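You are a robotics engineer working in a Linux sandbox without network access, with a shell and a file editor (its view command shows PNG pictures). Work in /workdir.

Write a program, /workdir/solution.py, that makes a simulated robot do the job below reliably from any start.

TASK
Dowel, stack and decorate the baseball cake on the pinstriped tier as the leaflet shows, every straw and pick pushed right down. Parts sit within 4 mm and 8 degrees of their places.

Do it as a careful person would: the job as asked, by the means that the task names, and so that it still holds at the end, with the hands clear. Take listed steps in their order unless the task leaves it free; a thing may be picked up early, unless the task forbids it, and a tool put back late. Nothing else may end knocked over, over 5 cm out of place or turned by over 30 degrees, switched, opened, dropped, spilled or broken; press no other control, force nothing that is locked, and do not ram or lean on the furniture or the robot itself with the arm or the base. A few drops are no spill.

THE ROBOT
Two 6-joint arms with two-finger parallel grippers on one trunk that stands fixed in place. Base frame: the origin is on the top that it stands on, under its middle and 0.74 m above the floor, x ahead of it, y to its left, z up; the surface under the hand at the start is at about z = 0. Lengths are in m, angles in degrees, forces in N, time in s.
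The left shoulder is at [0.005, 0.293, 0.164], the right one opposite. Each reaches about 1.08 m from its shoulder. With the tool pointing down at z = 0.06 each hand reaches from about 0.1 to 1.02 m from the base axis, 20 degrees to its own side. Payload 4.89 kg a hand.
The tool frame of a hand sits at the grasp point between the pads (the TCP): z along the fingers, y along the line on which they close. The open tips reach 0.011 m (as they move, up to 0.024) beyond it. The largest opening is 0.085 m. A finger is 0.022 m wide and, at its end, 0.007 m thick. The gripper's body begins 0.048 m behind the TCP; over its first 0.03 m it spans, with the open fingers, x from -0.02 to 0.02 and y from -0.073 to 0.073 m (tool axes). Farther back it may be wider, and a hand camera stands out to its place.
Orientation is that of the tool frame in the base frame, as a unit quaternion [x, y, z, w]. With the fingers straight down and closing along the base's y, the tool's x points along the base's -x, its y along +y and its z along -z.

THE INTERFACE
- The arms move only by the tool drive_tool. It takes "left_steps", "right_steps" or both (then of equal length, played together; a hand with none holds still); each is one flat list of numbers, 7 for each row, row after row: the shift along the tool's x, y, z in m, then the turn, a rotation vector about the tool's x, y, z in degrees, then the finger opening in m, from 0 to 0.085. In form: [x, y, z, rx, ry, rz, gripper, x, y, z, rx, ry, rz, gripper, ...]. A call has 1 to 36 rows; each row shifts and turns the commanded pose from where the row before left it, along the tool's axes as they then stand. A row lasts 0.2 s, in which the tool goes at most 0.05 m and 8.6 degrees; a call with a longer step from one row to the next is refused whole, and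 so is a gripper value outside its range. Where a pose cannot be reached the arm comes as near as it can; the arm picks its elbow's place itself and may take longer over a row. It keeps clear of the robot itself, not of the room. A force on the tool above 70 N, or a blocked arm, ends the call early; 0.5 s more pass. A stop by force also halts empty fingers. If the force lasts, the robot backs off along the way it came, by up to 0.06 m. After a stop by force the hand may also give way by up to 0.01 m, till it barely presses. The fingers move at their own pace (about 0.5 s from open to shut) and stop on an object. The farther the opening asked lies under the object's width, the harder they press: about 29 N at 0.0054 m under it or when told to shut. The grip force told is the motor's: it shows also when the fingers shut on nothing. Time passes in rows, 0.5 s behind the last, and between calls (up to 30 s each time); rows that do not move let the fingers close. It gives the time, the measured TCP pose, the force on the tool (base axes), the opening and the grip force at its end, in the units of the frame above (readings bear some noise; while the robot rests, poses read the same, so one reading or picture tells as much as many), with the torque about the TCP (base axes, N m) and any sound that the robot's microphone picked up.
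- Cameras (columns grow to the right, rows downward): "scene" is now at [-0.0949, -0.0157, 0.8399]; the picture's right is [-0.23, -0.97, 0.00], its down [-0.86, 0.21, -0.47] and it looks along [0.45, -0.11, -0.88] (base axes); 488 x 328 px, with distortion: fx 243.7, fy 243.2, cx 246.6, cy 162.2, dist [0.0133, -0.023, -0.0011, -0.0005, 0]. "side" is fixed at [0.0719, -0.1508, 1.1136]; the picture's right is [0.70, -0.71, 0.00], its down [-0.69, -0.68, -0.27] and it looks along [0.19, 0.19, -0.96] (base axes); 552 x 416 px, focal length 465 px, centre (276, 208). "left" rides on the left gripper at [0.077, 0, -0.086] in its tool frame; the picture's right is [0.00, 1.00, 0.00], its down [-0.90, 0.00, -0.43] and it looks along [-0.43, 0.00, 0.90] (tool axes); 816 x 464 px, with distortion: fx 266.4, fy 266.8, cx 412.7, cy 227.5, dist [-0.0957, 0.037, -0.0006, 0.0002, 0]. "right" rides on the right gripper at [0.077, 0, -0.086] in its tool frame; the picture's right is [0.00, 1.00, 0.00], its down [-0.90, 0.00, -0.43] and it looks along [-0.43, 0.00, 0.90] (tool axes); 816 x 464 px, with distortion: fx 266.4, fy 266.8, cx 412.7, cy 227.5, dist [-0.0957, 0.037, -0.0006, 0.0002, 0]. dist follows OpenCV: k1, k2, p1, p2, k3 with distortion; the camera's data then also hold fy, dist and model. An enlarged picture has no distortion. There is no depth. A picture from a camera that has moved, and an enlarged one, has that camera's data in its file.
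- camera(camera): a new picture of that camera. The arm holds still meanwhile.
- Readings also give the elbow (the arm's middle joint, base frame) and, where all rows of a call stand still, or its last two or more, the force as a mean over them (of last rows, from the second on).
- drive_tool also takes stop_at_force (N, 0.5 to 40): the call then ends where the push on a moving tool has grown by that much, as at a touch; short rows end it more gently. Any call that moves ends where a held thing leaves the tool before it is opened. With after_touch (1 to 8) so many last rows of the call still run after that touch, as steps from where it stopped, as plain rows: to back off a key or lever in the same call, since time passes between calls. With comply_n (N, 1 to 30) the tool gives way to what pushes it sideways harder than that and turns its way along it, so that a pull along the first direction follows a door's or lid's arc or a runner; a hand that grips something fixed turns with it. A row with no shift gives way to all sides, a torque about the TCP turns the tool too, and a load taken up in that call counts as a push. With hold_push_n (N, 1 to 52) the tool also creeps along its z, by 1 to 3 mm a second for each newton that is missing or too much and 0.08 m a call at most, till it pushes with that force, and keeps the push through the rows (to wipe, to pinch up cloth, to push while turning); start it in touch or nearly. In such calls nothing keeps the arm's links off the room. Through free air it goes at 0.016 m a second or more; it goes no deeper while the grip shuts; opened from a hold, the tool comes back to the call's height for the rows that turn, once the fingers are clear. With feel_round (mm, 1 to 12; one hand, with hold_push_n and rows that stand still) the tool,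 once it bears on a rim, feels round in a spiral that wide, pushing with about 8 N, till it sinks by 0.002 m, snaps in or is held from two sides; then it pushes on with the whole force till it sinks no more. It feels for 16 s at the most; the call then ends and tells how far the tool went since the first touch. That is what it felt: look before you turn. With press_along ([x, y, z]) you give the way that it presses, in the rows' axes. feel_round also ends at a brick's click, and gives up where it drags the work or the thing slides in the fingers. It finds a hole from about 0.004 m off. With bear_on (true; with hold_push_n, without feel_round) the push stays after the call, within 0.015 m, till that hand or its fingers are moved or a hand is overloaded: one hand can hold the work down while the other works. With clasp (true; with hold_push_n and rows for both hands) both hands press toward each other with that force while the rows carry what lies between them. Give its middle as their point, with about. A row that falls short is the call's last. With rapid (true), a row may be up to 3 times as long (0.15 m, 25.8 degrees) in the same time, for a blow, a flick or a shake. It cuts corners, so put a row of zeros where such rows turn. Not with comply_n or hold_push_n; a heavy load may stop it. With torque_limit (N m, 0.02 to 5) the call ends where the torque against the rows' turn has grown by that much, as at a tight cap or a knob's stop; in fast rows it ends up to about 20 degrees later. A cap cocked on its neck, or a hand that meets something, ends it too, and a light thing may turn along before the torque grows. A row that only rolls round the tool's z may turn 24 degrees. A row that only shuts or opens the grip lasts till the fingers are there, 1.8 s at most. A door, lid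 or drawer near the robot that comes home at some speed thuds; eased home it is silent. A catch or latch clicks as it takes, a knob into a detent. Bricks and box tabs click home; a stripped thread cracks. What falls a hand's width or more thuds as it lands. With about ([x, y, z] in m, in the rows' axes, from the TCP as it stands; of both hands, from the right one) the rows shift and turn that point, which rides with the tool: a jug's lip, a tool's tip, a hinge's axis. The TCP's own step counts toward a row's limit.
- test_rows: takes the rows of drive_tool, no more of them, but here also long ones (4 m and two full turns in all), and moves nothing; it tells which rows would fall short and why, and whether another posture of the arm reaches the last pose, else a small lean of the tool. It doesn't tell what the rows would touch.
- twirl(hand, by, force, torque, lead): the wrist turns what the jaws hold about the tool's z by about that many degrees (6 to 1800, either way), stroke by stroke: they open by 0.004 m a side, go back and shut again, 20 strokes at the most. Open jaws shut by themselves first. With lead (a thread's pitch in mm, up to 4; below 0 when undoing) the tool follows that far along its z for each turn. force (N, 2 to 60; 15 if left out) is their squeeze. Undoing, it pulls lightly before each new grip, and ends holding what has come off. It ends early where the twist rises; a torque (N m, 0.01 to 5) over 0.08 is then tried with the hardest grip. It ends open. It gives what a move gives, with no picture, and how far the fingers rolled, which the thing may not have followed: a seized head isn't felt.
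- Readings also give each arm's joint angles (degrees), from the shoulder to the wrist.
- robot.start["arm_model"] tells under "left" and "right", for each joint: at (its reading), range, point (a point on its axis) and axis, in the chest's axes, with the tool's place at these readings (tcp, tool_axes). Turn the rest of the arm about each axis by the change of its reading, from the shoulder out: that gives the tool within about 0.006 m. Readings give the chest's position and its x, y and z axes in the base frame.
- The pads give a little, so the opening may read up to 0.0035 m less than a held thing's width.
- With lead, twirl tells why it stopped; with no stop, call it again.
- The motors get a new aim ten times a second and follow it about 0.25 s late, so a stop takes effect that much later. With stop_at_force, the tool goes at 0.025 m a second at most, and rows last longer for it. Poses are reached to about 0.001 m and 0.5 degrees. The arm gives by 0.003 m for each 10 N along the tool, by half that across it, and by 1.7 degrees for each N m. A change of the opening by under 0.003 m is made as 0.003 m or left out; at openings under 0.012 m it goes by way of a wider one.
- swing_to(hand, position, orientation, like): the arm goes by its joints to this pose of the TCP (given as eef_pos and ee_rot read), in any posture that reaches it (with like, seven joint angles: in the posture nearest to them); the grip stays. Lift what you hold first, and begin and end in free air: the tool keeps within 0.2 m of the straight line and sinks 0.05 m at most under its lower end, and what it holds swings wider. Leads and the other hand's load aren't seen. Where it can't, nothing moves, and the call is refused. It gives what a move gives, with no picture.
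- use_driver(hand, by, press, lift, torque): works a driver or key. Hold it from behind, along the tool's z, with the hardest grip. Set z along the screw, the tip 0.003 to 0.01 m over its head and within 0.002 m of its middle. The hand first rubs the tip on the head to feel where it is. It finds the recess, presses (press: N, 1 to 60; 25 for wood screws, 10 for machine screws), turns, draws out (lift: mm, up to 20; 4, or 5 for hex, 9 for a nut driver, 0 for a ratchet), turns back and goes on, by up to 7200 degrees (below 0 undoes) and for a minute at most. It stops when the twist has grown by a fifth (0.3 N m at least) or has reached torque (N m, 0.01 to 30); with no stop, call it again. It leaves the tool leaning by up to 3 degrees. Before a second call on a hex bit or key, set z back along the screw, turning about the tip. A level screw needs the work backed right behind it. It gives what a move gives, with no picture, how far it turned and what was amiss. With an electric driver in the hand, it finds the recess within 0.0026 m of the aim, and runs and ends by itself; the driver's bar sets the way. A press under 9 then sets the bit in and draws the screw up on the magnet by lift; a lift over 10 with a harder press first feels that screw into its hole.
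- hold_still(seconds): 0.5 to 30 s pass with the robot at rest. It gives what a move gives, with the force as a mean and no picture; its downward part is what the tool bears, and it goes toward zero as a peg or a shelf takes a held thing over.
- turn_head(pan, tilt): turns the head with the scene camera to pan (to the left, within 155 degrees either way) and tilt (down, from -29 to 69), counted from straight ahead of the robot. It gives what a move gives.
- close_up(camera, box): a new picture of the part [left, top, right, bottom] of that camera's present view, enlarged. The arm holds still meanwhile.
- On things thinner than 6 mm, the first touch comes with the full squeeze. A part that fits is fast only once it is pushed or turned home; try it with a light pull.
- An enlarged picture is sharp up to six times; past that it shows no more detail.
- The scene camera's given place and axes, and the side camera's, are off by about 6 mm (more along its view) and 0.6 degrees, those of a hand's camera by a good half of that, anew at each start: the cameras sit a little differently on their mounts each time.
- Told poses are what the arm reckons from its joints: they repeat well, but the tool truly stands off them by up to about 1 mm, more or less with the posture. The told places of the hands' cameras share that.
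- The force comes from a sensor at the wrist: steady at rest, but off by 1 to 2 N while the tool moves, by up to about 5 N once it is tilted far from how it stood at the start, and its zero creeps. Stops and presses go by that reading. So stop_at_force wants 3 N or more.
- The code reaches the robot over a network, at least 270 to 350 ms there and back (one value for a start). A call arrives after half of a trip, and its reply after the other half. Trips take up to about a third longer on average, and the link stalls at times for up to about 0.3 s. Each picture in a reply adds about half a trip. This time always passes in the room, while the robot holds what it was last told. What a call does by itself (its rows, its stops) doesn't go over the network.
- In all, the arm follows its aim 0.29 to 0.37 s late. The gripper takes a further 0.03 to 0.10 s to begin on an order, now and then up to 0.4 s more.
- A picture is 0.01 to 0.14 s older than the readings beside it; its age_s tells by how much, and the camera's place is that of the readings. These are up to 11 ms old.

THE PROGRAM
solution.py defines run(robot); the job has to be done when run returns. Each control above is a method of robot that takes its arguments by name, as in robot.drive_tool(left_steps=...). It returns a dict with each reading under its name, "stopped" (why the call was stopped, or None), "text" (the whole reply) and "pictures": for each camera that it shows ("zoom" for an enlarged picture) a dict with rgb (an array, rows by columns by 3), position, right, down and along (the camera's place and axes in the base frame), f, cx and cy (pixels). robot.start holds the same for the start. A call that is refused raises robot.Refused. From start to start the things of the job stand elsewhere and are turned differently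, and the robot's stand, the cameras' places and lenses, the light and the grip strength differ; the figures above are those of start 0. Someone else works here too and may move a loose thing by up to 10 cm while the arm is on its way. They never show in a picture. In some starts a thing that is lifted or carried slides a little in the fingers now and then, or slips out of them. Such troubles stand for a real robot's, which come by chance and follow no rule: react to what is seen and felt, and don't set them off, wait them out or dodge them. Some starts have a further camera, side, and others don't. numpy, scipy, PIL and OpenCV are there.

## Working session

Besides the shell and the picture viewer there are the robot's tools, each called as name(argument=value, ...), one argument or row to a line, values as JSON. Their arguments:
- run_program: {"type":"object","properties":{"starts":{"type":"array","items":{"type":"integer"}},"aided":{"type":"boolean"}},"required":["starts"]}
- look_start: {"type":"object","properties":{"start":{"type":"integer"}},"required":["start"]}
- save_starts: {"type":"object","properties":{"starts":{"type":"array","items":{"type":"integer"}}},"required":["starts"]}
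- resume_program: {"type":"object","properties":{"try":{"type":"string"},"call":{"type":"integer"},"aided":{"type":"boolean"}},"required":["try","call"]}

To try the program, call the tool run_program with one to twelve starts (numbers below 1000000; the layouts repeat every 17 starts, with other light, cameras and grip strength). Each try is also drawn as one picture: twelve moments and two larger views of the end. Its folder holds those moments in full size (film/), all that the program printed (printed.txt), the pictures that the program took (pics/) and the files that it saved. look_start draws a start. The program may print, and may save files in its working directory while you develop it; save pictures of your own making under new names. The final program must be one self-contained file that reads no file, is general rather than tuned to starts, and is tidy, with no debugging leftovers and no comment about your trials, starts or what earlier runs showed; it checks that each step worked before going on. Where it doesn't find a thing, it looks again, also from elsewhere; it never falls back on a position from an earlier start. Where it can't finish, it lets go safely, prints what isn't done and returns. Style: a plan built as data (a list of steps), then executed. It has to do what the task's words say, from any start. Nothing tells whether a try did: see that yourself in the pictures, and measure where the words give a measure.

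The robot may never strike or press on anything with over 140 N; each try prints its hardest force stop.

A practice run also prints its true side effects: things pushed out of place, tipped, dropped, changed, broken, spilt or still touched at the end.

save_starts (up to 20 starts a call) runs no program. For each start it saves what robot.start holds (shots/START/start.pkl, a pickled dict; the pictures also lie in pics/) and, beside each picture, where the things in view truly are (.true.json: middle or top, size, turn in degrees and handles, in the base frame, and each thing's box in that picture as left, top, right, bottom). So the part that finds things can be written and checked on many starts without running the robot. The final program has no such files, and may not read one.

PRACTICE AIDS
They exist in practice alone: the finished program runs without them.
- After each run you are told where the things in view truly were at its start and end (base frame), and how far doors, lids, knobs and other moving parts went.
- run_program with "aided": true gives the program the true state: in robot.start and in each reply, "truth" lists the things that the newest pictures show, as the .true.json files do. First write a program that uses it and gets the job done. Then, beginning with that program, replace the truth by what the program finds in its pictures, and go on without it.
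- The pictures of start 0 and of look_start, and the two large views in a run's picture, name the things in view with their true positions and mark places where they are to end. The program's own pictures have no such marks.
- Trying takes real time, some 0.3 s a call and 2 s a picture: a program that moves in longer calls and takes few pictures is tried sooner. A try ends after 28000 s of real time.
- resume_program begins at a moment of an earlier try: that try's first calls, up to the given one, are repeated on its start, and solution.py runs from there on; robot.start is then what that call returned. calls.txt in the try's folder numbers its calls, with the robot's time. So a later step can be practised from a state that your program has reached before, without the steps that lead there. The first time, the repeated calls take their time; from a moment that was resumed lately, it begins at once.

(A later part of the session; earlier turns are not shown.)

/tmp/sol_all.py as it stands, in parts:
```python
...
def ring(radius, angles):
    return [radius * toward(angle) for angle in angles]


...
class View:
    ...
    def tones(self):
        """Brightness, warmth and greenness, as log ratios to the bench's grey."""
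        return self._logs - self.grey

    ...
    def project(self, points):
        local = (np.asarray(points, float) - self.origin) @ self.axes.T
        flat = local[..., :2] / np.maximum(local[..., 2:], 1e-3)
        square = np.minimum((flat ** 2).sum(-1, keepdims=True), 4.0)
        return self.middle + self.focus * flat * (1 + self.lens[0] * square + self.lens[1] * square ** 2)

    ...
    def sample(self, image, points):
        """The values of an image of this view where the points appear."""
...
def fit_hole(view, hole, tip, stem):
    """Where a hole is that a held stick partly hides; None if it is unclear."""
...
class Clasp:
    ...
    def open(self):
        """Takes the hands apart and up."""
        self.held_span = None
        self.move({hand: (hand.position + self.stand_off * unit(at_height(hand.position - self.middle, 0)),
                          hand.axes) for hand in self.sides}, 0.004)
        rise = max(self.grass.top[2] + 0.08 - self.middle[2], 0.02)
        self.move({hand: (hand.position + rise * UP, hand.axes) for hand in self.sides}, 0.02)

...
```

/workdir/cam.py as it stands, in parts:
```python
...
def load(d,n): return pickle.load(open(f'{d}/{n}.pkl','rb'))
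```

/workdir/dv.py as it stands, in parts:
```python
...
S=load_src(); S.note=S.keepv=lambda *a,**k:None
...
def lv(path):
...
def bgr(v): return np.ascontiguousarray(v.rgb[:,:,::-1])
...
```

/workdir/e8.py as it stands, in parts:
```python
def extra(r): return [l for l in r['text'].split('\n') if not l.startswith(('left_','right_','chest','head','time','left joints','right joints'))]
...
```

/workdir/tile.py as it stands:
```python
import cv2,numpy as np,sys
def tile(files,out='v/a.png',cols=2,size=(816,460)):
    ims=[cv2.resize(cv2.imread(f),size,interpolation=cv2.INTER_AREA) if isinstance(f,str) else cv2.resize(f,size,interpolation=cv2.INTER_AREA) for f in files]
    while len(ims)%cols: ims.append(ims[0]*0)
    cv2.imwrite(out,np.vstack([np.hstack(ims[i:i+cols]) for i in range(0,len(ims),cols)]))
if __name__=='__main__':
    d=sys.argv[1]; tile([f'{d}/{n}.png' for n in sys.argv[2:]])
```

```bash
cd /workdir; cat src/p5_find.py
```

```text
# ---------------------------------------------------------------- finding things

SURE = {'base': 0.7, 'grass': 0.5, 'ball': 0.65, 'rack': 0.45, 'toppled': 0.28}
HINT = {'base': 0.7, 'grass': 0.3, 'ball': 0.8, 'rack': 0.5}
YAW_SEARCH = {'base': (360, 2), 'grass': (120, 4), 'ball': (180, 6), 'rack': (180, 2)}
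BORDER = ([(x, y) for x in np.linspace(-0.9, 0.9, 10) for y in (1, -1)]
          + [(x, y) for x in (1, -1) for y in np.linspace(-0.8, 0.8, 6)])


def ramp(value, low, high):
    return np.clip((value - low) / (high - low), 0, 1)


def on_ball(arc, side, outward=0.0):
    """A point by one of the ball's two seams, `arc` degrees from the top toward the front."""
    latitude = np.radians(24 + arc ** 2 / 550) + outward / BALL_RADIUS
    arc = np.radians(arc)
    return BALL_MIDDLE * UP + (BALL_RADIUS + 0.0005) * np.array(
        [np.cos(latitude) * np.sin(arc), side * np.sin(latitude), np.cos(latitude) * np.cos(arc)])


def dark_spots(view, point, size):
    """How much darker each pixel is than the surroundings of a spot of this size."""
    pixels = size / view.pixel_size(point)
    shrink = min(1.0, 15 / pixels)
    light = view.tones[..., LIGHT]
    small = cv2.resize(light, None, fx=shrink, fy=shrink, interpolation=cv2.INTER_AREA)
    kernel = cv2.getStructuringElement(cv2.MORPH_ELLIPSE, (int(pixels * shrink) | 1,) * 2)
    around = cv2.resize(cv2.morphologyEx(small, cv2.MORPH_CLOSE, kernel), light.shape[::-1])
    return ramp(around - light, 0.08, 0.45)


def redness(view, point, blur):
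    """How much redder each pixel is than the ball's icing around it."""
    green, pixel = view.tones[..., GREEN], view.pixel_size(point)
    around = cv2.blur(np.clip(green, -0.02, 0.05), (int(0.02 / pixel),) * 2)
    return ramp(around - cv2.GaussianBlur(green, (0, 0), max(blur / pixel - 0.7, 0.3)), 0.005, 0.00006 / blur + 0.01)


def probes(view, kind, middle, stacked):
    """What a thing looks like: (image, heights, points in its frame, weight).

    The least of the image's values at those heights counts, as a mean over the points."""
    light, warm, green = np.moveaxis(view.tones, -1, 0)
    if kind == 'rack':
        wood = ramp(np.hypot(warm, green), 0.15, 0.33) * (warm > -0.2) * (green < 0.45)
        inside, outside = ([(x * (RACK_SIZE[0] / 2 + gap), y * (RACK_SIZE[1] / 2 + gap)) for x, y in BORDER]
                           for gap in (-0.004, 0.005))
        spine = [(x, 0) for x in np.linspace(-0.08, 0.08, 9)]
        return [(wood, (0, RACK_TOP), inside, 0.7), (wood, (RACK_TOP,), spine, 0.3),
                (wood, (0, RACK_TOP), outside, -0.8)]
    top = TOPS[kind]
    dark = dark_spots(view, middle + top * UP, 0.024)
    if kind == 'grass':
        plain = 1 - ramp(green, 0.25, 0.45) * (1 - dark)
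        holes = GRASS_HOLES + ([] if stacked or middle[2] > 0 else [np.zeros(3)])
        return [(np.maximum(dark, plain), (top,), holes, 1),
                (plain, (top,), ring(0.05, range(0, 360, 30)), -1),
                (plain, (top,), ring(0.03, (0, 120, 240)) + ring(0.016, range(0, 360, 60)), -1)]
    plain = 1 - ramp(np.hypot(warm - 0.12, green), 0.4, 0.25) * ramp(light, -0.7, -0.4) * (1 - dark)
    if kind == 'base':
        between = ring(0.086, (16, -16, 48, -48, 80, -80, 105, -105, 150, -150, 180))
        found = [(dark, (top,), CANDLE_HOLES + PENNANT_HOLES, 1 if stacked else 0.6),
                 (plain, (top,), between, -1)]
        return found if stacked else found + [(dark, (top,), STRAW_HOLES + [np.zeros(3)], 0.4),
                                              (plain, (top,), ring(0.062, range(0, 360, 30)), -0.5)]
    red = redness(view, middle + top * UP, 0.002)
    found = [(dark, (top,), [np.zeros(3)], 0.3), (plain, (top,), ring(0.01, range(0, 360, 45)), -0.5)]
    for arc in (5, 16, 27, 38):
        for outward, weight in ((0, 0.175), (0.01, -0.08), (-0.01, -0.08)):
            points = [on_ball(way * arc, side, outward) for way in (1, -1) for side in (1, -1)]
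            found.append((red if weight > 0 else np.maximum(red, plain), (points[0][2],), points, weight))
    return found


def search(view, kind, middle, reach, stacked=False, count=1):
    """The best matches for a thing within `reach` of a place, as (score, thing)."""
    step = 0.002
    pad = int(0.115 / step)
    size = (np.broadcast_to(reach, 2) / step).astype(int)
    xs, ys = (step * np.arange(-n - pad, n + pad + 1) for n in size)
    grid = middle + np.stack([*np.meshgrid(xs, ys, indexing='ij'), np.zeros((len(xs), len(ys)))], -1)
    layers = []
    for image, heights, points, weight in probes(view, kind, middle, stacked):
        level = np.min([view.sample(np.float32(image), grid + z * UP) * view.holds(grid + z * UP)
                        for z in heights], axis=0)
        layers.append((cv2.GaussianBlur(level, (0, 0), 0.6) * np.float32(weight / len(points)),
                       np.array(points)[:, :2]))
    rows, columns = 2 * size + 1
    best, best_yaw = np.full((rows, columns), -np.inf, np.float32), np.zeros((rows, columns))
    for yaw in range(0, *YAW_SEARCH[kind]):
        total = np.zeros((rows, columns), np.float32)
        for level, points in layers:
            for i, j in np.rint(points @ turn('z', yaw)[:2, :2].T / step).astype(int) + pad:
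                total += level[i:i + rows, j:j + columns]
        best_yaw[total > best] = yaw
        best = np.maximum(best, total)
    found = []
    for _ in range(count):
        i, j = np.unravel_index(best.argmax(), best.shape)
        found.append((float(best[i, j]), Thing(kind, grid[i + pad, j + pad], best_yaw[i, j])))
        best[max(i - 35, 0):i + 35, max(j - 35, 0):j + 35] = -np.inf
    return found


def search_ball(view, middle, reach, count):
    """The best matches for the ball from afar: a pale disc that is warmer than all around it."""
    xs, ys = (np.arange(-span, span + 0.002, 0.004) for span in np.broadcast_to(reach, 2))
    feet = middle + np.stack(np.meshgrid(xs, ys, [0.0]), -1).reshape(-1, 3)
    middles = (feet + BALL_MIDDLE * UP)[:, None]
    rays = unit(middles - view.origin)
    across, angles = unit(np.cross(rays, view.tool[:, 0])), np.radians(np.arange(0, 360, 15))[:, None]
    spokes = BALL_RADIUS * (np.cos(angles) * across + np.sin(angles) * np.cross(rays, across))
    _, warm, green = np.moveaxis(view.tones, -1, 0)
    pale = np.float32(ramp(np.hypot(warm - 0.2, green), 0.4, 0.25))
    inner, outer = (view.sample(np.float32(warm), middles + share * spokes) for share in (0.85, 1.15))
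    inside = np.mean([view.sample(pale, middles + share * spokes) for share in (0.3, 0.55, 0.8)], axis=0)
    scores = (ramp(inner - outer, 0.02, 0.1) * inside * view.holds(middles + 1.15 * spokes)).mean(1)
    found = []
    for _ in range(count):
        best = scores.argmax()
        near = np.linalg.norm(feet - feet[best], axis=1) < 0.07
        found.append((float(scores[best]), Thing('ball', feet[near & (scores > scores[best] - 0.02)].mean(0))))
        scores[near] = 0
    return found


def hints(view, kind, middle, reach, count, stacked=False):
    """Likely places of a thing in a wide picture, as (score, thing)."""
    found = (search_ball(view, middle, reach, count) if kind == 'ball'
             else search(view, kind, middle, reach, stacked, count))
    return [(score, thing) for score, thing in found if score > HINT[kind]]


# ---------------------------------------------------------------- measuring by edges

@dataclass
class Outline:
    """Points on edges of a thing, the edges' directions there, and their weights."""
    points: np.ndarray
    tangents: np.ndarray
    weights: np.ndarray


def joined(*outlines):
    return Outline(*map(np.concatenate, zip(*map(astuple, outlines))))


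def arc(centre, radius, angles=range(0, 360, 12), weight=1.0):
    spokes = np.array(ring(1.0, angles))
    return Outline(centre + radius * spokes, np.cross(UP, spokes), np.full(len(spokes), weight / len(spokes)))


def edge(start, end, count=20, weight=1.0):
    return Outline(np.linspace(start, end, count + 2)[1:-1], np.tile(unit(end - start), (count, 1)),
                   np.full(count, weight / count))


class Edges:
    """Scores outlines against a picture."""

    def __init__(self, view, point, blur):
        self.view = view
        self.slopes = view.slopes(max(blur / view.pixel_size(point), 0.6))

    def score(self, outline, shifts=np.zeros((1, 1, 3)), pale=False):
        """How well the outline lies on edges (0 to 1) after each set of shifts of its points.

        With `pale`, an edge counts against it unless the brighter side is on the outline's left."""
        view, points = self.view, outline.points + shifts
        along = unit(view.project(outline.points + 1e-4 * outline.tangents) - view.project(outline.points))
        right, down = (view.sample(slope, points) for slope in self.slopes)
        leftward = right * along[..., 1:] - down * along[..., :1]
        across = np.linalg.norm(leftward, axis=-1)
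        lengthwise = np.linalg.norm(right * along[..., :1] + down * along[..., 1:], axis=-1)
        strength = np.sqrt(np.minimum(across, 0.5)) * 2 * np.maximum(across - lengthwise, 0) / (across + 0.01)
        if pale:
            strength *= np.clip(leftward[..., LIGHT] / 0.03, -1, 1)
        return (strength * view.holds(points) * outline.weights).sum(-1) / outline.weights.sum(-1)

    def slide(self, outline, reach, step, axes=np.eye(3)[:2]):
        """The shift along the axes that fits the outline best, and its score."""
        centre = np.zeros(3)
        for reach, step in ((reach, step), (step, step / 4)):
            ticks = np.arange(-reach, reach + step / 2, step)
            shifts = centre + np.array(list(itertools.product(ticks, repeat=len(axes)))) @ axes
            scores = self.score(outline, shifts[:, None])
            centre = shifts[scores.argmax()]
        return centre, float(scores.max())


def hole_outline(centre, radius):
    return joined(arc(centre, radius + CHAMFER), arc(centre - CHAMFER * UP, radius))


def holes_of(kind):
    """A tier's holes as (place in its frame, radius)."""
    if kind == 'base':
        return ([(hole, WIDE_HOLE) for hole in STRAW_HOLES]
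                + [(hole, NARROW_HOLE) for hole in CANDLE_HOLES + PENNANT_HOLES])
    return [(hole, WIDE_HOLE) for hole in GRASS_HOLES] if kind == 'grass' else [(np.zeros(3), NARROW_HOLE)]


def sight_holes(view, tier, holes, reach=0.004):
    """Those of the tier's holes that the picture shows, as (place in its frame, place seen)."""
    top = TOPS[tier.kind]
    edges, seen = Edges(view, tier.point((0, 0, top)), 0.0003), []
    for local, radius in holes:
        expected = tier.point(local, top)
        if view.holds(expected, 10):
            shift, score = edges.slide(hole_outline(expected, radius), reach, 0.0004)
            if score > 0.3:
                seen.append((local, expected + shift))
    return seen


def fit_tier(view, tier, reach=0.004, filled=()):
    """The tier as its free holes in the picture place it, or None; a single hole keeps the yaw."""
    holes = [hole for hole in holes_of(tier.kind) if not any(apart(hole[0], place) < 0.01 for place in filled)]
    if not holes:
        return tier
    seen = sight_holes(view, tier, holes, reach)
    while len(seen) >= min(len(holes), 3):
        local, found = (np.array(points) @ [1, 1j, 0] for points in zip(*seen))
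        twist = np.vdot(local - local.mean(), found - found.mean()) or np.exp(1j * np.radians(tier.yaw))
        centres = found - local * twist / abs(twist)
        errors = abs(centres - centres.mean())
        if errors.max() < 0.001:
            foot = np.array([centres.mean().real, centres.mean().imag, tier.foot[2]])
            return replace(tier, foot=foot, yaw=float(np.angle(twist, deg=True)))
        del seen[errors.argmax()]
    return None


def fit_squeezed_grass(view, grass):
    """The grass tier as its holes place it while it is squeezed and may have sunk, or None."""
    for sunk in (0, 0.006, -0.006, 0.012, 0.018, 0.024):
        guess = replace(grass, foot=grass.foot - sunk * UP)
        seen = sight_holes(view, guess, holes_of('grass'), 0.007)
        if len(seen) == 3:
            local, found = (np.array(points)[:, :2] for points in zip(*seen))
            left, scales, right = np.linalg.svd((found - found.mean(0)).T @ np.linalg.pinv(local.T))
            if abs(scales[0] - 1) < 0.05 and scales[1] > 0.89 * scales[0]:
                top = view.origin + (at_height(found.mean(0), guess.top[2]) - view.origin) / scales[0]
                yaw = grass.yaw + wrap(heading((left @ right)[:, 0]) - grass.yaw)
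                return replace(grass, foot=top - GRASS_TOP * UP, yaw=yaw)
    return None


def fit_ball_yaw(view, ball):
    """The ball's yaw, from its stitches: they are chevrons that all point to its back."""
    red = np.float32(redness(view, ball.point((0, 0, BALL_TOP)), 0.0005))
    stitches = np.array([on_ball(-5.0 + 10.55 * index + 1.35 * abs(arm), side, arm * 0.001)
                         for index in range(-3, 5) for side in (1, -1) for arm in (-2.2, -1.2, 1.2, 2.2)])
    yaws = ball.yaw + np.r_[np.arange(-8, 8, 0.5), np.arange(172, 188, 0.5)]
    scores = np.array([view.sample(red, ball.foot + stitches @ turn('z', yaw).T).mean() for yaw in yaws])
    return yaws[scores.argmax()]


def icing(view):
    """Which pixels have the ball's colour."""
    _, warm, green = np.moveaxis(view.tones, -1, 0)
    return np.float32(ramp(warm, 0.04, 0.1) * ramp(warm, 0.45, 0.3) * ramp(green, 0.15, 0.08))


def spokes_about(axes, count):
    """Unit vectors evenly round each axis, and the directions in which they go round."""
    first = unit(np.cross(axes, (0.6, 0.8, 0.001)))
    angles = np.linspace(0, 2 * np.pi, count, endpoint=False)[:, None]
    spokes = np.cos(angles) * first + np.sin(angles) * np.cross(axes, first)
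    return spokes, np.cross(axes, spokes)


def lying_looks(view, middles, tops):
    """For balls with these middles and axes: the outline, points on the icing, and which of those show."""
    middles, tops = middles[:, None], tops[:, None]
    sight, plate = unit(middles - view.origin), middles - BALL_MIDDLE * tops
    depth = ((plate - view.origin) * tops).sum(-1)

    def bare(points):
        rays = points - view.origin
        crossing = view.origin + rays * (depth / (rays * tops).sum(-1))[..., None]
        covered = (depth > 0) & (np.linalg.norm(crossing - plate, axis=-1) < PLATE_RADIUS)
        return ~covered & (((points - plate) * tops).sum(-1) > 0.003)

    spokes, rounds = spokes_about(sight, 24)
    grazing = np.arccos(BALL_RADIUS / np.linalg.norm(middles[0] - view.origin))
    limb, *skin = (middles + BALL_RADIUS * (np.sin(angle) * spokes - np.cos(angle) * sight)
                   for angle in (grazing, 0.4, 0.75, 1.05))
    spokes, plate_rounds = spokes_about(tops, 24)
    rim, bore = plate + PLATE_RADIUS * spokes, plate + 0.0088 * spokes[:, ::2]
    rays, openness = unit(rim - view.origin), abs((sight * tops).sum(-1))
    shown = ((depth > 0) | (((rim - middles) * rays).sum(-1) < 0)
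             | (np.linalg.norm(np.cross(rim - middles, rays), axis=-1) > BALL_RADIUS))
    parts = [(limb, rounds, bare(limb)), (rim, plate_rounds, shown * np.maximum(openness, 0.4)),
             (bore, plate_rounds[:, ::2], (depth > 0) * openness * np.ones(12))]
    skin = np.concatenate(skin, 1)
    return Outline(*(np.concatenate(part, 1) for part in zip(*parts))), skin, bare(skin)


def fit_lying_ball(view, foot):
    """The toppled ball that fits the picture best near this place, as (score, thing)."""
    chance, pale = np.random.default_rng(0), icing(view)
    middles = foot + LYING_MIDDLE * UP + chance.uniform(-0.025, 0.025, (100, 3)) * [1, 1, 0]
    tops = np.zeros_like(middles)
    for count, spread, blur in ((12000, 0.3, 0.004), (5000, 0.2, 0.003), (2500, 0.1, 0.002),
                                (1000, 0.05, 0.001), (1000, 0.02, 0.001)):
        parents = chance.integers(len(middles), size=count)
        middles = middles[parents] + chance.normal(size=(count, 3)) * spread * [0.02, 0.02, 0]
        tops = unit(tops[parents] + chance.normal(size=(count, 3)) * spread)
        outline, skin, bare = lying_looks(view, middles, tops)
        edges = Edges(view, middles[0], blur).score(outline) * outline.weights.sum(1) / 40
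        colour = ((view.sample(pale, skin) - 0.5 * bare) * (2 * bare - 1) * view.holds(skin)).mean(1)
        scores = (edges + colour) * (tops[:, 2] < 0.25)
        best = np.argsort(-scores)[:count // 60]
        middles, tops = middles[best], tops[best]
    note('lying', round(edges[best[0]], 2), round(colour[best[0]], 2), middles[0], tops[0])  # dev
    return scores[best[0]], Thing('ball', at_height(middles[0], 0), toppled=tops[0])


def rack_outline(view, rack):
    corners = [rack.point((x * RACK_SIZE[0] / 2, y * RACK_SIZE[1] / 2, 0))
               for x, y in ((1, 1), (-1, 1), (-1, -1), (1, -1), (1, 1))]
    sides = list(zip(corners, corners[1:]))
    return joined(*(edge(a + RACK_TOP * UP, b + RACK_TOP * UP) for a, b in sides),
                  *(edge(a, b) for a, b in sides if np.cross(b - a, view.origin - a)[2] < 0))


def fit_rack(view, rack):
    """The rack as the edges of its top place it."""
    edges, fits = Edges(view, rack.foot, 0.0008), []
    for yaw in rack.yaw + np.arange(-4, 4.1, 0.5):
        shift, score = edges.slide(rack_outline(view, replace(rack, yaw=yaw)), 0.006, 0.001)
        fits.append((score, yaw, tuple(rack.foot + shift)))
    _, yaw, foot = max(fits)
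    return replace(rack, foot=np.array(foot), yaw=yaw)


def colour_of(kind, tones):
    """How well the tones fit the colour of a kind of stick."""
    _, warm, green = np.moveaxis(tones, -1, 0)
    if kind == 'long straw':
        return ramp(warm, 0.25, -0.3)
    if kind in ('short straw', 'red pennant'):
        return ramp(green, -0.08, -0.3) * ramp(warm, *((1.0, 0.7) if kind == 'short straw' else (0.4, 0.7)))
    if kind == 'rod':
        return ramp(abs(warm - 0.45), 0.3, 0.15) * ramp(green, 0.04, 0.07)
    if kind == 'candle':
        return ramp(warm, 0.6, 0.9) * ramp(abs(green - 0.07), 0.2, 0.12)
    return ramp(warm, 0.5, 0.8) * ramp(green, 0.13, 0.28)


def likeness(views, stick):
    """How well the pictures show the stick's colour where the stick would be."""
    points = np.array([stick.point(local) for local in STICKS[stick.kind].coloured])
    points = points + np.array([np.zeros(3)] + ring(0.0025, range(0, 360, 60)))[:, None]
    values = []
    for view in views:
        shown = view.holds(points).all(0)
        if shown.mean() >= 0.5:
            values.append(colour_of(stick.kind, view.sample(view.tones, points[:, shown])).mean(1).max())
    return np.mean(values) if values else 0.0


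def read_rack(views, rack, kinds):
    """Deals the kinds out to the rack's slots by their colours; gives the fit and the sticks."""
    def best(kind, slot):
        yaws = rack.yaw + np.arange(0, STICKS[kind].flat or 1, 90)
        options = [Thing(kind, rack.point(slot, STICKS[kind].racked), yaw, rack) for yaw in yaws]
        return max(((likeness(views, stick), stick) for stick in options), key=lambda pair: pair[0])

    table = {kind: [best(kind, slot) for slot in SLOTS] for kind in set(kinds)}
    scores = np.array([[score for score, _ in table[kind]] for kind in kinds])
    rows, slots = linear_sum_assignment(-scores)
    return scores[rows, slots].mean(), [table[kinds[row]][slot][1] for row, slot in zip(rows, slots)]


def fit_mount(views, base):
    """How a hand's camera sits on its mount, from pictures of the base tier's holes."""
    sightings = []
    for view in views:
        score, tier = search(view, 'base', base.foot, 0.03)[0]
        seen = sight_holes(view, tier, holes_of('base')) if score > SURE['base'] else []
        if len(seen) >= 5:
            sightings.append((view, np.array([local for local, _ in seen]),
                              view.project([place for _, place in seen])))
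    if len(sightings) < 2:
        return None

    def errors(guess):
        tier, out = Thing('base', at_height(guess[6:8], 0), np.degrees(guess[8])), []
        for view, holes, pixels in sightings:
            view.remount(guess[:6])
            places = tier.foot + holes @ turn('z', tier.yaw).T
            out.append((view.on_level(pixels, BASE_TOP) - places)[:, :2].ravel() / 0.0003)
        return np.concatenate(out + [guess[:3] / 0.004, guess[3:6] / 0.006])

    fit = least_squares(errors, np.r_[np.zeros(6), base.foot[:2], np.radians(base.yaw)], x_scale=0.001)
    return fit.x[:6] if np.std(fit.fun[:-6]) < 1.5 else None


def shaft(view, top, radius, low, high, weight):
    """Both sides of an upright cylinder, between two heights counted from `top`."""
    side = radius * unit(np.cross(UP, top - view.origin))
    return joined(*(edge(top + low * UP + way * side, top + high * UP + way * side, 12, weight / 2)
                    for way in (1, -1)))


def head_outline(view, stick):
    """The edges around a stick's upper end."""
    top = stick.point((0, 0, STICKS[stick.kind].length))
    far = heading(top - view.origin) + np.arange(-80, 81, 10)
    if 'straw' in stick.kind:
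        return joined(arc(top, 0.006), arc(top, 0.0052, weight=0.6), shaft(view, top, 0.006, -0.022, 0, 1))
    if stick.kind == 'rod':
        return joined(arc(top, 0.0037), shaft(view, top, 0.006, -0.05, -0.006, 1.5))
    if stick.kind == 'candle':
        return joined(arc(top, 0.0045, weight=0.7), arc(top - 0.004 * UP, 0.0064, far),
                      shaft(view, top, 0.0064, -0.026, -0.004, 1))
    if stick.kind != 'star':
        flag = [edge(stick.point((0.004, y, 0.134)), stick.point((0.03, y, 0.127)), 8, 0.2)
                for y in (0.0013, -0.0013)]
        return joined(arc(top, 0.003, weight=1.5), shaft(view, top, 0.003, -0.03, 0, 1), *flag)
    rim = [(radius * np.sin(angle), 0.06 + radius * np.cos(angle))
           for radius, angle in zip((0.022, 0.0095) * 3, np.radians(np.arange(-72, 73, 36)))]
    faces = [[stick.point((x, y, z)) for x, z in rim] for y in (0.004, -0.004)]
    return joined(*(edge(a, b, 6, 2) for a, b in list(zip(*faces))[::2]),
                  *(edge(a, b, 6) for face in faces for a, b in zip(face, face[1:])))


def fit_stick(view, stick, reach=0.005):
    """The stick, upright under its top as a close picture shows that, and how sure this is."""
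    stick = replace(stick, foot=stick.point((STICKS[stick.kind].lean, 0, 0)))
    outline = head_outline(view, stick)
    shift, score = Edges(view, outline.points[0], 0.0003).slide(outline, reach, 0.0004)
    return replace(stick, foot=stick.foot + shift), score


def fit_tip(view, tip, radius, middle):
    """Where a held stick's lower end is seen against a dark hole, and how clearly; its height is taken as known.

    The end lies near the plane between the pads, of which `middle` is a point."""
    edges, side = Edges(view, tip, 0.00025), view.tool[:, 1]
    away = unit(at_height(tip - view.origin, 0))
    start = tip - (tip - middle) @ side * side
    end = arc(start, radius, heading(-away) + np.arange(-65, 66, 5))
    sides = shaft(view, start, radius, 0.001, 0.001 + 3.5 * radius, 1)
    shifts = np.array([along * away + across * side for along in np.arange(-0.006, 0.0061, 0.0002)
                       for across in np.arange(-0.0044, 0.0045, 0.0002)])[:, None]
    clearness = edges.score(end, shifts, pale=True)
    best = np.argmax(clearness + 0.3 * edges.score(end, shifts) + 0.7 * edges.score(sides, shifts))
    note('tip', round(clearness[best], 2), ((start + shifts[best, 0] - tip) @ np.array([away, side]).T * 1000).round(1), round(shifts[best, 0] @ side * 1000, 1))  # dev
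    return start + shifts[best, 0], clearness[best]


def hole_is_bare(view, hole):
    """Whether all of a narrow hole shows dark."""
    light = np.float32(view.tones[..., LIGHT])
    around = np.median(view.sample(light, hole + np.array(ring(0.0065, range(0, 360, 20)))))
    inside = view.sample(light, hole + np.array(ring(0.0008, range(0, 360, 60)) + ring(0.002, range(0, 360, 30))))
    note('bare', np.percentile(around - inside, (0, 20, 50)).round(2))  # dev
    return np.mean(inside < around - 0.3) > 0.8


def fit_hole(view, hole, tip, stem):
    """Where a hole is that a held stick partly hides; None if it is unclear."""
    outline = hole_outline(hole, stem + 0.0003)
    rays = view.origin - outline.points
    heights = tip[2] - hole[2] + np.linspace(0, 0.05, 50)[:, None, None]
    sight_lines = outline.points + rays / rays[:, 2:] * heights
    hidden = (np.linalg.norm((sight_lines - tip)[..., :2], axis=-1) < stem + 0.0005).any(0)
    outline.weights = outline.weights * np.where(hidden, 0.05, 1)
    shift, score = Edges(view, hole, 0.0003).slide(outline, 0.005, 0.0004)
    note('hole', round(score, 2), (shift[:2] * 1000).round(1), round(hidden.mean(), 2))  # dev
    return hole + shift if score > 0.5 else None


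def straw_pride(view, straw):
    """How far a straw stands out of its hole, by how far its colour reaches; None if it is not there."""
    ray = straw.top - view.origin
    away, spans = unit(at_height(ray, 0)), np.arange(0.002, 0.024, 0.0002)
    points = straw.top + np.outer(spans, away)[:, None] + np.outer((-0.001, 0, 0.001), np.cross(UP, away))
    coloured = colour_of(straw.kind, view.sample(view.tones, points)).mean(1) > 0.5
    if coloured.sum() < 3:
        return None
    return (spans[coloured][-1] - STICKS[straw.kind].stem) * -ray[2] / (ray @ away)


def first_line(views, outline, axis, reach):
    """How far a straight outline goes along an axis till it lies on an edge, or None."""
    ticks = np.arange(0, reach, 0.002)
    shifts = np.outer(ticks, axis)[:, None]
    scores = np.max([Edges(view, outline.points.mean(0) + axis * reach / 2, 0.0015).score(outline, shifts)
                     * view.clear_of_fingers(outline.points + shifts).mean(1) for view in views], axis=0)
    peaks = find_peaks(scores, height=max(0.12, 0.55 * scores.max()))[0]
    note('line', axis, [(round(ticks[i], 3), round(scores[i], 2)) for i in peaks])  # dev
    return ticks[peaks[0]] if len(peaks) else None


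def first_faint_line(view, start, end, axis, reach):
    """The same for a faint edge, which has to show in each third of its length; 0 if there is none."""
    ticks, thirds = np.arange(0, reach, 0.002), np.linspace(start, end, 4)
    edges = Edges(view, start, 0.0015)
    scores = [edges.score(edge(a, b), np.outer(ticks, axis)[:, None]) for a, b in zip(thirds, thirds[1:])]
    peaks = find_peaks(maximum_filter1d(scores, 3).min(0), height=0.045)[0]
    return ticks[peaks[0]] if len(peaks) else 0.0
```

```bash
cd /workdir; cat dv.py t_v.py; ls runs | tail -40; ls runs/057* | head -5; ls -d runs/057*; ls runs/057_start59 | head -150 | tr '\n' ' '
```

```text
import os,pickle,cv2,numpy as np,glob
G={}
def load_src():
    src=''.join(open(f).read() for f in sorted(glob.glob('/workdir/src/p[0-9]*.py')))
    import types,sys
    m=types.ModuleType('sol'); sys.modules['sol']=m; open('/tmp/sol_all.py','w').write(src); exec(compile(src,'/tmp/sol_all.py','exec'),m.__dict__); return m
S=load_src(); S.note=S.keepv=lambda *a,**k:None
np.set_printoptions(precision=4,suppress=True,linewidth=170)
def lv(path):
    d=pickle.load(open(path,'rb')); v=S.View.__new__(S.View); v.__dict__.update(d['view']); v.rgb=np.ascontiguousarray(cv2.imdecode(v.rgb,1)[:,:,::-1]); v.extra={k:x for k,x in d.items() if k!='view'}
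    if getattr(v,'grey',None) is None:
        v.grey=v.measure_grey()
        if 'first_' not in path and 'glance' not in path:
            h='left' if 'left.pkl' in path else 'right' if 'right.pkl' in path else None
            h=h or ('left' if 'straw' in path or 'rod' in path else 'right')
            f=lv(os.path.dirname(path)+'/first_%s.pkl'%h); v.grey=f.grey
    return v
def bgr(v): return np.ascontiguousarray(v.rgb[:,:,::-1])
from tile import tile
import sim,os
def tw(s):
    w=sim.world(s%17,S.__dict__); return w
def of(w,k): return [t for t in w if t.kind==k]
FIRST=[d for d in sorted(glob.glob('runs/018_start*')+glob.glob('runs/020_start*'))]
D20=sorted(glob.glob('runs/020_start*'))
def sn(d): return int(d.split('start')[-1])
def mount_of(d):
    f=d+'/mount.pkl'
    if not os.path.exists(f):
        fs=sorted(glob.glob(d+'/cal*.pkl')); h=fs[0].split('_')[-1][:-4]
        pickle.dump((h,S.fit_mount([lv(x) for x in fs+[d+'/first_%s.pkl'%h]],of(tw(sn(d)),'base')[0])),open(f,'wb'))
    return pickle.load(open(f,'rb'))
from dv import *
import sys
ims=[]
for pat in sys.argv[2:]:
    for f in sorted(glob.glob(pat)):
        v=lv(f); im=bgr(v); cv2.putText(im,f.split('start')[-1][:-4],(5,22),0,0.8,(0,0,255),2); ims.append(im)
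c=int(sys.argv[1]); tile(ims,cols=c,size=(1632//c,928//c))
050_start44
050_start47
050_start49
050_start50
050_start51
050_start52
051_start42
052_start42
053_start44
053_start50
053_start52
053_start53
053_start55
053_start57
053_start58
053_start59
053_start62
053_start63
053_start65
053_start67
054_start58
055_start58
056_start58
057_start57
057_start58
057_start63
057_start65
057_start67
057_start68
057_start71
057_start72
057_start73
057_start77
057_start81
057_start83
058_start58
059_start58
060_start58
061_start58
062_start58
runs/057_start57:
001_glance_left.pkl
002_glance_right.pkl
003_cal_left.pkl
004_cal_left.pkl
runs/057_start57
runs/057_start58
runs/057_start63
runs/057_start65
runs/057_start67
runs/057_start68
runs/057_start71
runs/057_start72
runs/057_start73
runs/057_start77
runs/057_start81
runs/057_start83ls: cannot access 'runs/057_start59': No such file or directory
```

```bash
cd /workdir; cat > t_bare.py <<'E'
from dv import *
import sys
rows=[];ims=[]
for f in sorted(glob.glob('runs/05[037]_start*/*aim_*pennant.pkl')+glob.glob('runs/05[037]_start*/*aim_candle.pkl')):
    v=lv(f); tip,hole=v.extra['tip'],v.extra['hole']
    if tip[2]-hole[2]<0.011: continue
    # refit hole
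    h=S.fit_hole(v,hole,tip,0.003)
    if h is None: rows.append((f,None)); continue
    light=np.float32(v.tones[...,0])
    around=np.median(v.sample(light,h+np.array(S.ring(0.0065,range(0,360,20)))))
    inside=v.sample(light,h+np.array(S.ring(0.0008,range(0,360,60))+S.ring(0.002,range(0,360,30))))
    p=np.percentile(around-inside,(0,20,50,80))
    rows.append((f,p))
    if 'pennant' in f or p[1]<0.35: print(f[5:],p.round(2),round((tip[2]-hole[2])*1000), round(hole[2],3))
P=np.array([p for f,p in rows if p is not None]); print(len(P),len(rows)); print(np.percentile(P[:,1],(0,2,5,10,25,50,90)))
E
python3 t_bare.py | tail -120
```

```text
053_start44/060_aim_candle.pkl [0.29 0.33 1.79 2.13] 13 0.107
053_start44/080_aim_red_pennant.pkl [0.33 1.39 1.59 1.73] 14 0.107
053_start44/084_aim_yellow_pennant.pkl [0.29 1.56 2.06 2.18] 12 0.107
053_start50/088_aim_red_pennant.pkl [0.24 0.46 0.57 1.76] 15 0.107
053_start50/093_aim_yellow_pennant.pkl [-0.26 -0.18 -0.13  0.02] 14 0.04
053_start50/098_aim_yellow_pennant.pkl [0.11 0.24 0.37 0.56] 12 0.107
053_start52/080_aim_red_pennant.pkl [0.4  0.47 0.55 1.48] 15 0.107
053_start52/084_aim_yellow_pennant.pkl [0.29 0.64 1.64 1.76] 15 0.107
053_start53/080_aim_red_pennant.pkl [0.19 0.35 0.46 0.5 ] 13 0.107
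053_start53/084_aim_yellow_pennant.pkl [0.   0.09 0.21 1.63] 13 0.107
053_start53/085_aim_yellow_pennant.pkl [0.16 0.65 1.78 1.82] 12 0.107
053_start55/081_aim_red_pennant.pkl [0.44 0.51 0.65 1.71] 15 0.107
053_start55/085_aim_yellow_pennant.pkl [0.36 0.38 0.93 1.7 ] 13 0.107
053_start57/082_aim_red_pennant.pkl [0.   0.27 0.35 0.98] 14 0.107
053_start57/092_aim_yellow_pennant.pkl [0.33 0.4  0.51 0.6 ] 14 0.107
053_start59/064_aim_candle.pkl [-0.02  0.05  0.19  0.85] 14 0.107
053_start59/065_aim_candle.pkl [0.03 0.09 0.19 0.97] 14 0.107
053_start59/080_aim_red_pennant.pkl [0.37 0.41 0.42 1.32] 15 0.107
053_start59/081_aim_red_pennant.pkl [1.09 1.53 2.02 2.18] 15 0.107
053_start59/084_aim_yellow_pennant.pkl [1.36 1.45 1.6  1.71] 14 0.107
053_start62/081_aim_red_pennant.pkl [0.32 0.41 0.49 0.56] 14 0.107
053_start62/085_aim_yellow_pennant.pkl [0.09 0.16 0.24 0.38] 14 0.107
057_start57/072_aim_candle.pkl [-0.1   0.2   0.37  0.44] 13 0.107
057_start57/084_aim_red_pennant.pkl [0.08 0.17 0.35 0.39] 14 0.107
057_start57/088_aim_yellow_pennant.pkl [0.35 0.43 0.52 1.47] 14 0.107
057_start58/080_aim_red_pennant.pkl [0.33 0.43 0.58 1.97] 14 0.107
057_start58/084_aim_yellow_pennant.pkl [0.35 0.43 1.53 1.78] 15 0.107
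057_start63/082_aim_red_pennant.pkl [0.37 0.52 0.62 1.89] 15 0.107
057_start63/086_aim_yellow_pennant.pkl [0.09 0.17 0.33 1.55] 16 0.107
057_start67/080_aim_red_pennant.pkl [0.14 0.22 0.44 0.6 ] 14 0.107
057_start67/084_aim_yellow_pennant.pkl [-0.06  0.13  0.31  1.92] 14 0.107
057_start71/060_aim_candle.pkl [0.04 0.14 0.23 1.62] 14 0.107
057_start71/061_aim_candle.pkl [0.1  0.32 2.14 2.32] 11 0.107
057_start71/080_aim_red_pennant.pkl [0.63 1.79 2.14 2.26] 15 0.107
057_start71/084_aim_yellow_pennant.pkl [0.01 0.05 0.19 0.37] 14 0.107
057_start72/084_aim_red_pennant.pkl [0.31 0.49 0.57 0.67] 15 0.107
057_start72/088_aim_yellow_pennant.pkl [-0.01  0.16  0.38  0.77] 13 0.107
057_start73/080_aim_candle.pkl [-0.01  0.08  0.15  1.89] 14 0.107
057_start73/088_aim_red_pennant.pkl [0.26 0.38 0.42 0.49] 14 0.107
057_start73/089_aim_red_pennant.pkl [0.21 2.01 2.32 2.63] 12 0.107
057_start73/092_aim_yellow_pennant.pkl [-0.32 -0.17 -0.06  0.13] 13 0.107
057_start77/080_aim_red_pennant.pkl [0.34 0.45 0.56 0.67] 14 0.107
057_start77/084_aim_yellow_pennant.pkl [0.03 0.09 0.14 0.35] 14 0.107
057_start83/066_aim_candle.pkl [-0.04  0.14  0.36  1.75] 14 0.107
057_start83/085_aim_red_pennant.pkl [0.5  0.54 1.53 2.07] 14 0.107
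134 143
[-0.177  0.049  0.091  0.17   0.461  1.232  1.781]
```

```bash
cd /workdir; cat > t_bare2.py <<'E'
from dv import *
import sys
ims=[]
for f in sorted(glob.glob('runs/057_start*/*aim_*pennant.pkl')):
    v=lv(f); tip,hole=v.extra['tip'],v.extra['hole']
    if tip[2]-hole[2]<0.011: continue
    im=bgr(v); c=v.project(hole).astype(int); 
    x0=int(np.clip(c[0]-150,0,816-300)); y0=int(np.clip(c[1]-100,0,464-300)); im=im[y0:y0+300,x0:x0+300].copy()
    cv2.putText(im,f.split('start')[-1][:6],(5,22),0,0.8,(0,0,255),2); ims.append(im)
print(len(ims)); tile(ims[:18],cols=6,size=(270,270))
E
python3 t_bare2.py
```

```text
24
```

View /workdir/v/a.png

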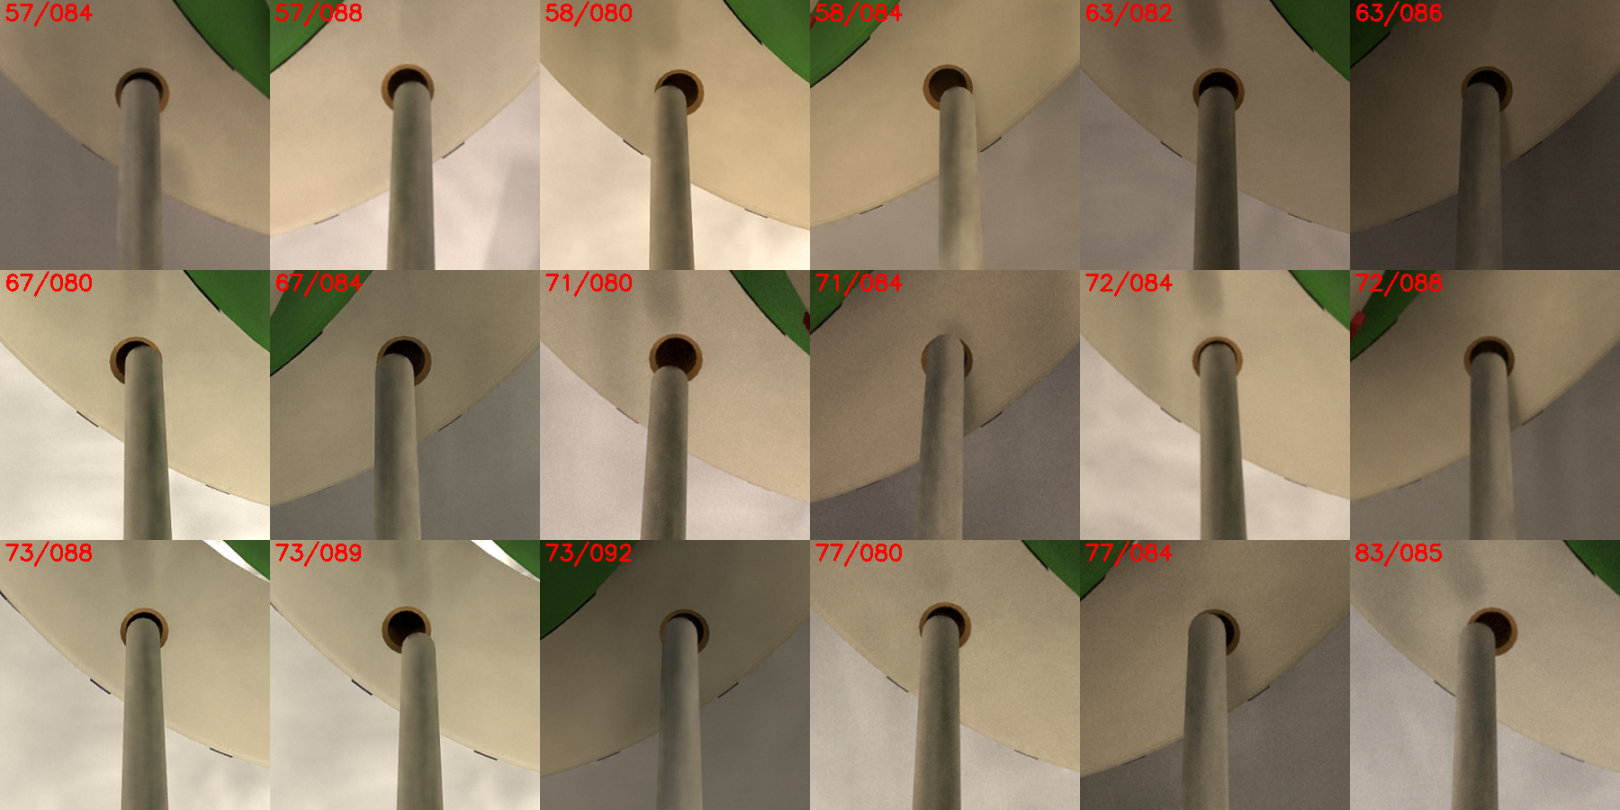

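```bash
cd /workdir; cat > t_bare3.py <<'E'
from dv import *
import sys
ims=[]
for f in sorted(glob.glob('runs/0[345]*_start*/*aim_*.pkl')):
    d=pickle.load(open(f,'rb'))
    if 'hole' not in d or abs(d['hole'][2]-0.04)>0.002 or 'straw' in d['kind'] or 'rod' in d['kind']: continue
    v=lv(f); tip,hole=v.extra['tip'],v.extra['hole']
    light=np.float32(v.tones[...,0]); h=hole
    around=np.median(v.sample(light,h+np.array(S.ring(0.0065,range(0,360,20)))))
    inside=v.sample(light,h+np.array(S.ring(0.0008,range(0,360,60))+S.ring(0.002,range(0,360,30))))
    print(f, np.percentile(around-inside,(0,20,50,80,100)).round(2))
    im=bgr(v); c=v.project(hole).astype(int); 
    x0=int(np.clip(c[0]-150,0,816-300)); y0=int(np.clip(c[1]-100,0,464-300)); im=im[y0:y0+300,x0:x0+300].copy()
    cv2.putText(im,f.split('start')[-1][:6],(5,22),0,0.8,(0,0,255),2); ims.append(im)
print(len(ims)); tile(ims[::max(1,len(ims)//12)][:12],cols=6,size=(270,270))
E
python3 t_bare3.py | tail -30
```

```text
runs/059_start58/277_aim_red_pennant.pkl [1.12 1.15 1.2  1.22 1.26]
runs/059_start58/278_aim_red_pennant.pkl [0.86 1.06 1.22 1.24 1.27]
runs/059_start58/279_aim_red_pennant.pkl [0.7  0.79 1.25 1.32 1.35]
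runs/059_start58/280_aim_red_pennant.pkl [1.1  1.13 1.21 1.23 1.28]
runs/059_start58/281_aim_red_pennant.pkl [0.81 1.09 1.15 1.2  1.23]
runs/059_start58/282_aim_red_pennant.pkl [1.05 1.18 1.27 1.3  1.34]
runs/059_start58/283_aim_red_pennant.pkl [0.87 1.11 1.29 1.31 1.35]
runs/059_start58/284_aim_red_pennant.pkl [1.11 1.16 1.19 1.21 1.24]
runs/059_start58/285_aim_red_pennant.pkl [0.82 1.04 1.25 1.29 1.3 ]
runs/059_start58/286_aim_red_pennant.pkl [0.61 0.92 1.17 1.3  1.34]
runs/059_start58/287_aim_red_pennant.pkl [1.05 1.12 1.19 1.22 1.24]
runs/059_start58/288_aim_red_pennant.pkl [0.76 0.87 1.04 1.16 1.23]
runs/059_start58/289_aim_red_pennant.pkl [1.   1.14 1.26 1.31 1.33]
runs/059_start58/290_aim_red_pennant.pkl [0.67 0.91 1.26 1.3  1.33]
runs/059_start58/291_aim_red_pennant.pkl [1.09 1.11 1.18 1.21 1.25]
runs/059_start58/292_aim_red_pennant.pkl [0.9  1.11 1.25 1.27 1.31]
runs/059_start58/293_aim_red_pennant.pkl [0.78 0.91 1.21 1.33 1.37]
runs/059_start58/294_aim_red_pennant.pkl [1.08 1.14 1.19 1.22 1.27]
runs/059_start58/295_aim_red_pennant.pkl [0.83 0.9  1.11 1.16 1.22]
runs/059_start58/296_aim_red_pennant.pkl [1.04 1.19 1.28 1.32 1.36]
runs/059_start58/297_aim_red_pennant.pkl [0.75 0.89 1.23 1.3  1.33]
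runs/059_start58/298_aim_red_pennant.pkl [1.01 1.13 1.18 1.24 1.26]
runs/059_start58/299_aim_red_pennant.pkl [0.8  1.1  1.22 1.26 1.28]
runs/059_start58/300_aim_red_pennant.pkl [0.78 1.11 1.27 1.31 1.35]
runs/059_start58/301_aim_red_pennant.pkl [1.02 1.13 1.21 1.26 1.29]
runs/059_start58/302_aim_red_pennant.pkl [0.8  1.05 1.14 1.22 1.24]
runs/059_start58/303_aim_red_pennant.pkl [1.1  1.16 1.28 1.32 1.35]
runs/059_start58/304_aim_red_pennant.pkl [0.74 0.93 1.28 1.34 1.37]
runs/059_start58/305_aim_red_pennant.pkl [0.95 1.1  1.17 1.22 1.26]
172
```

View /workdir/v/a.png

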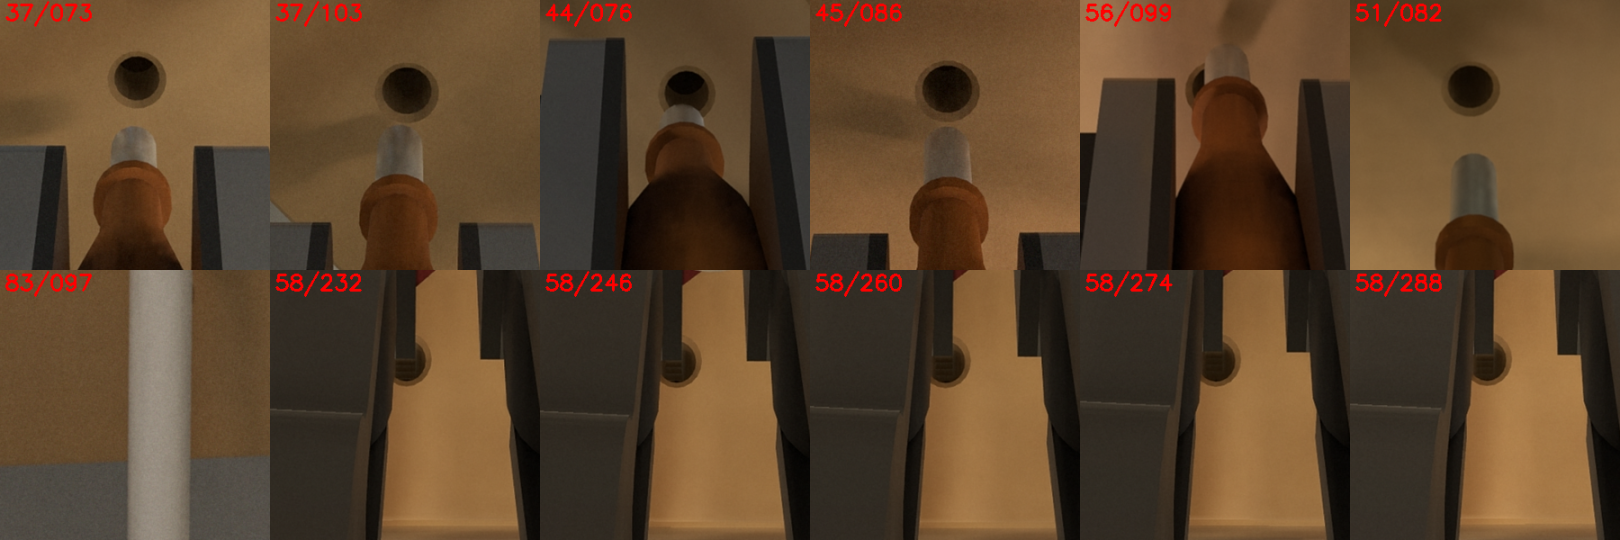

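```bash
cd /workdir; python3 t_bare3.py | grep -v 059_start58 | awk '{print}' | cut -c6- | awk 'NR%3==0' | head -40
```

```text
038_start37/091_aim_candle.pkl [0.14 0.26 0.99 1.15 1.4 ]
038_start37/094_aim_candle.pkl [0.88 1.09 1.31 1.41 1.63]
038_start37/097_aim_candle.pkl [0.86 1.04 1.29 1.4  1.51]
038_start37/100_aim_candle.pkl [0.89 1.17 1.32 1.39 1.45]
038_start37/103_aim_candle.pkl [0.92 1.09 1.31 1.41 1.49]
038_start43/102_aim_yellow_pennant.pkl [0.54 0.55 0.62 1.34 1.47]
038_start43/105_aim_yellow_pennant.pkl [0.44 0.47 0.49 0.54 1.22]
038_start43/108_aim_yellow_pennant.pkl [0.41 0.43 0.45 0.55 1.3 ]
038_start43/111_aim_yellow_pennant.pkl [0.38 0.38 0.42 1.02 1.22]
038_start44/077_aim_candle.pkl [-0.07 -0.03  0.24  0.44  0.95]
038_start44/080_aim_candle.pkl [-0.09 -0.04  0.25  0.4   0.98]
038_start44/083_aim_candle.pkl [-0.14 -0.04  0.27  0.38  0.94]
038_start44/086_aim_candle.pkl [-0.15  0.14  0.29  0.55  0.94]
038_start45/085_aim_candle.pkl [0.53 0.99 1.3  1.42 1.64]
038_start45/088_aim_candle.pkl [0.97 1.1  1.28 1.45 1.53]
038_start45/091_aim_candle.pkl [0.98 1.13 1.29 1.5  1.58]
038_start45/094_aim_candle.pkl [1.01 1.21 1.32 1.46 1.56]
038_start45/097_aim_candle.pkl [1.09 1.11 1.28 1.42 1.5 ]
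038_start56/099_aim_candle.pkl [-0.3   0.4   0.59  0.77  0.97]
038_start56/102_aim_candle.pkl [-0.28  0.02  0.51  0.69  0.83]
038_start56/105_aim_candle.pkl [-0.07  0.46  0.62  0.73  0.86]
038_start56/108_aim_candle.pkl [-0.    0.65  0.72  1.03  1.15]
040_start42/089_aim_yellow_pennant.pkl [-0.15  0.07  1.03  1.12  1.21]
040_start51/083_aim_candle.pkl [1.1  1.21 1.35 1.43 1.47]
041_start44/087_aim_yellow_pennant.pkl [0.12 0.94 1.06 1.12 1.26]
053_start57/087_aim_yellow_pennant.pkl [-0.27 -0.25 -0.14  0.04  0.21]
057_start83/093_aim_yellow_pennant.pkl [-0.39 -0.38 -0.36 -0.31 -0.11]
057_start83/096_aim_yellow_pennant.pkl [-0.37 -0.35 -0.31 -0.26 -0.06]
057_start83/099_aim_yellow_pennant.pkl [-0.33 -0.32 -0.31 -0.29 -0.2 ]
```

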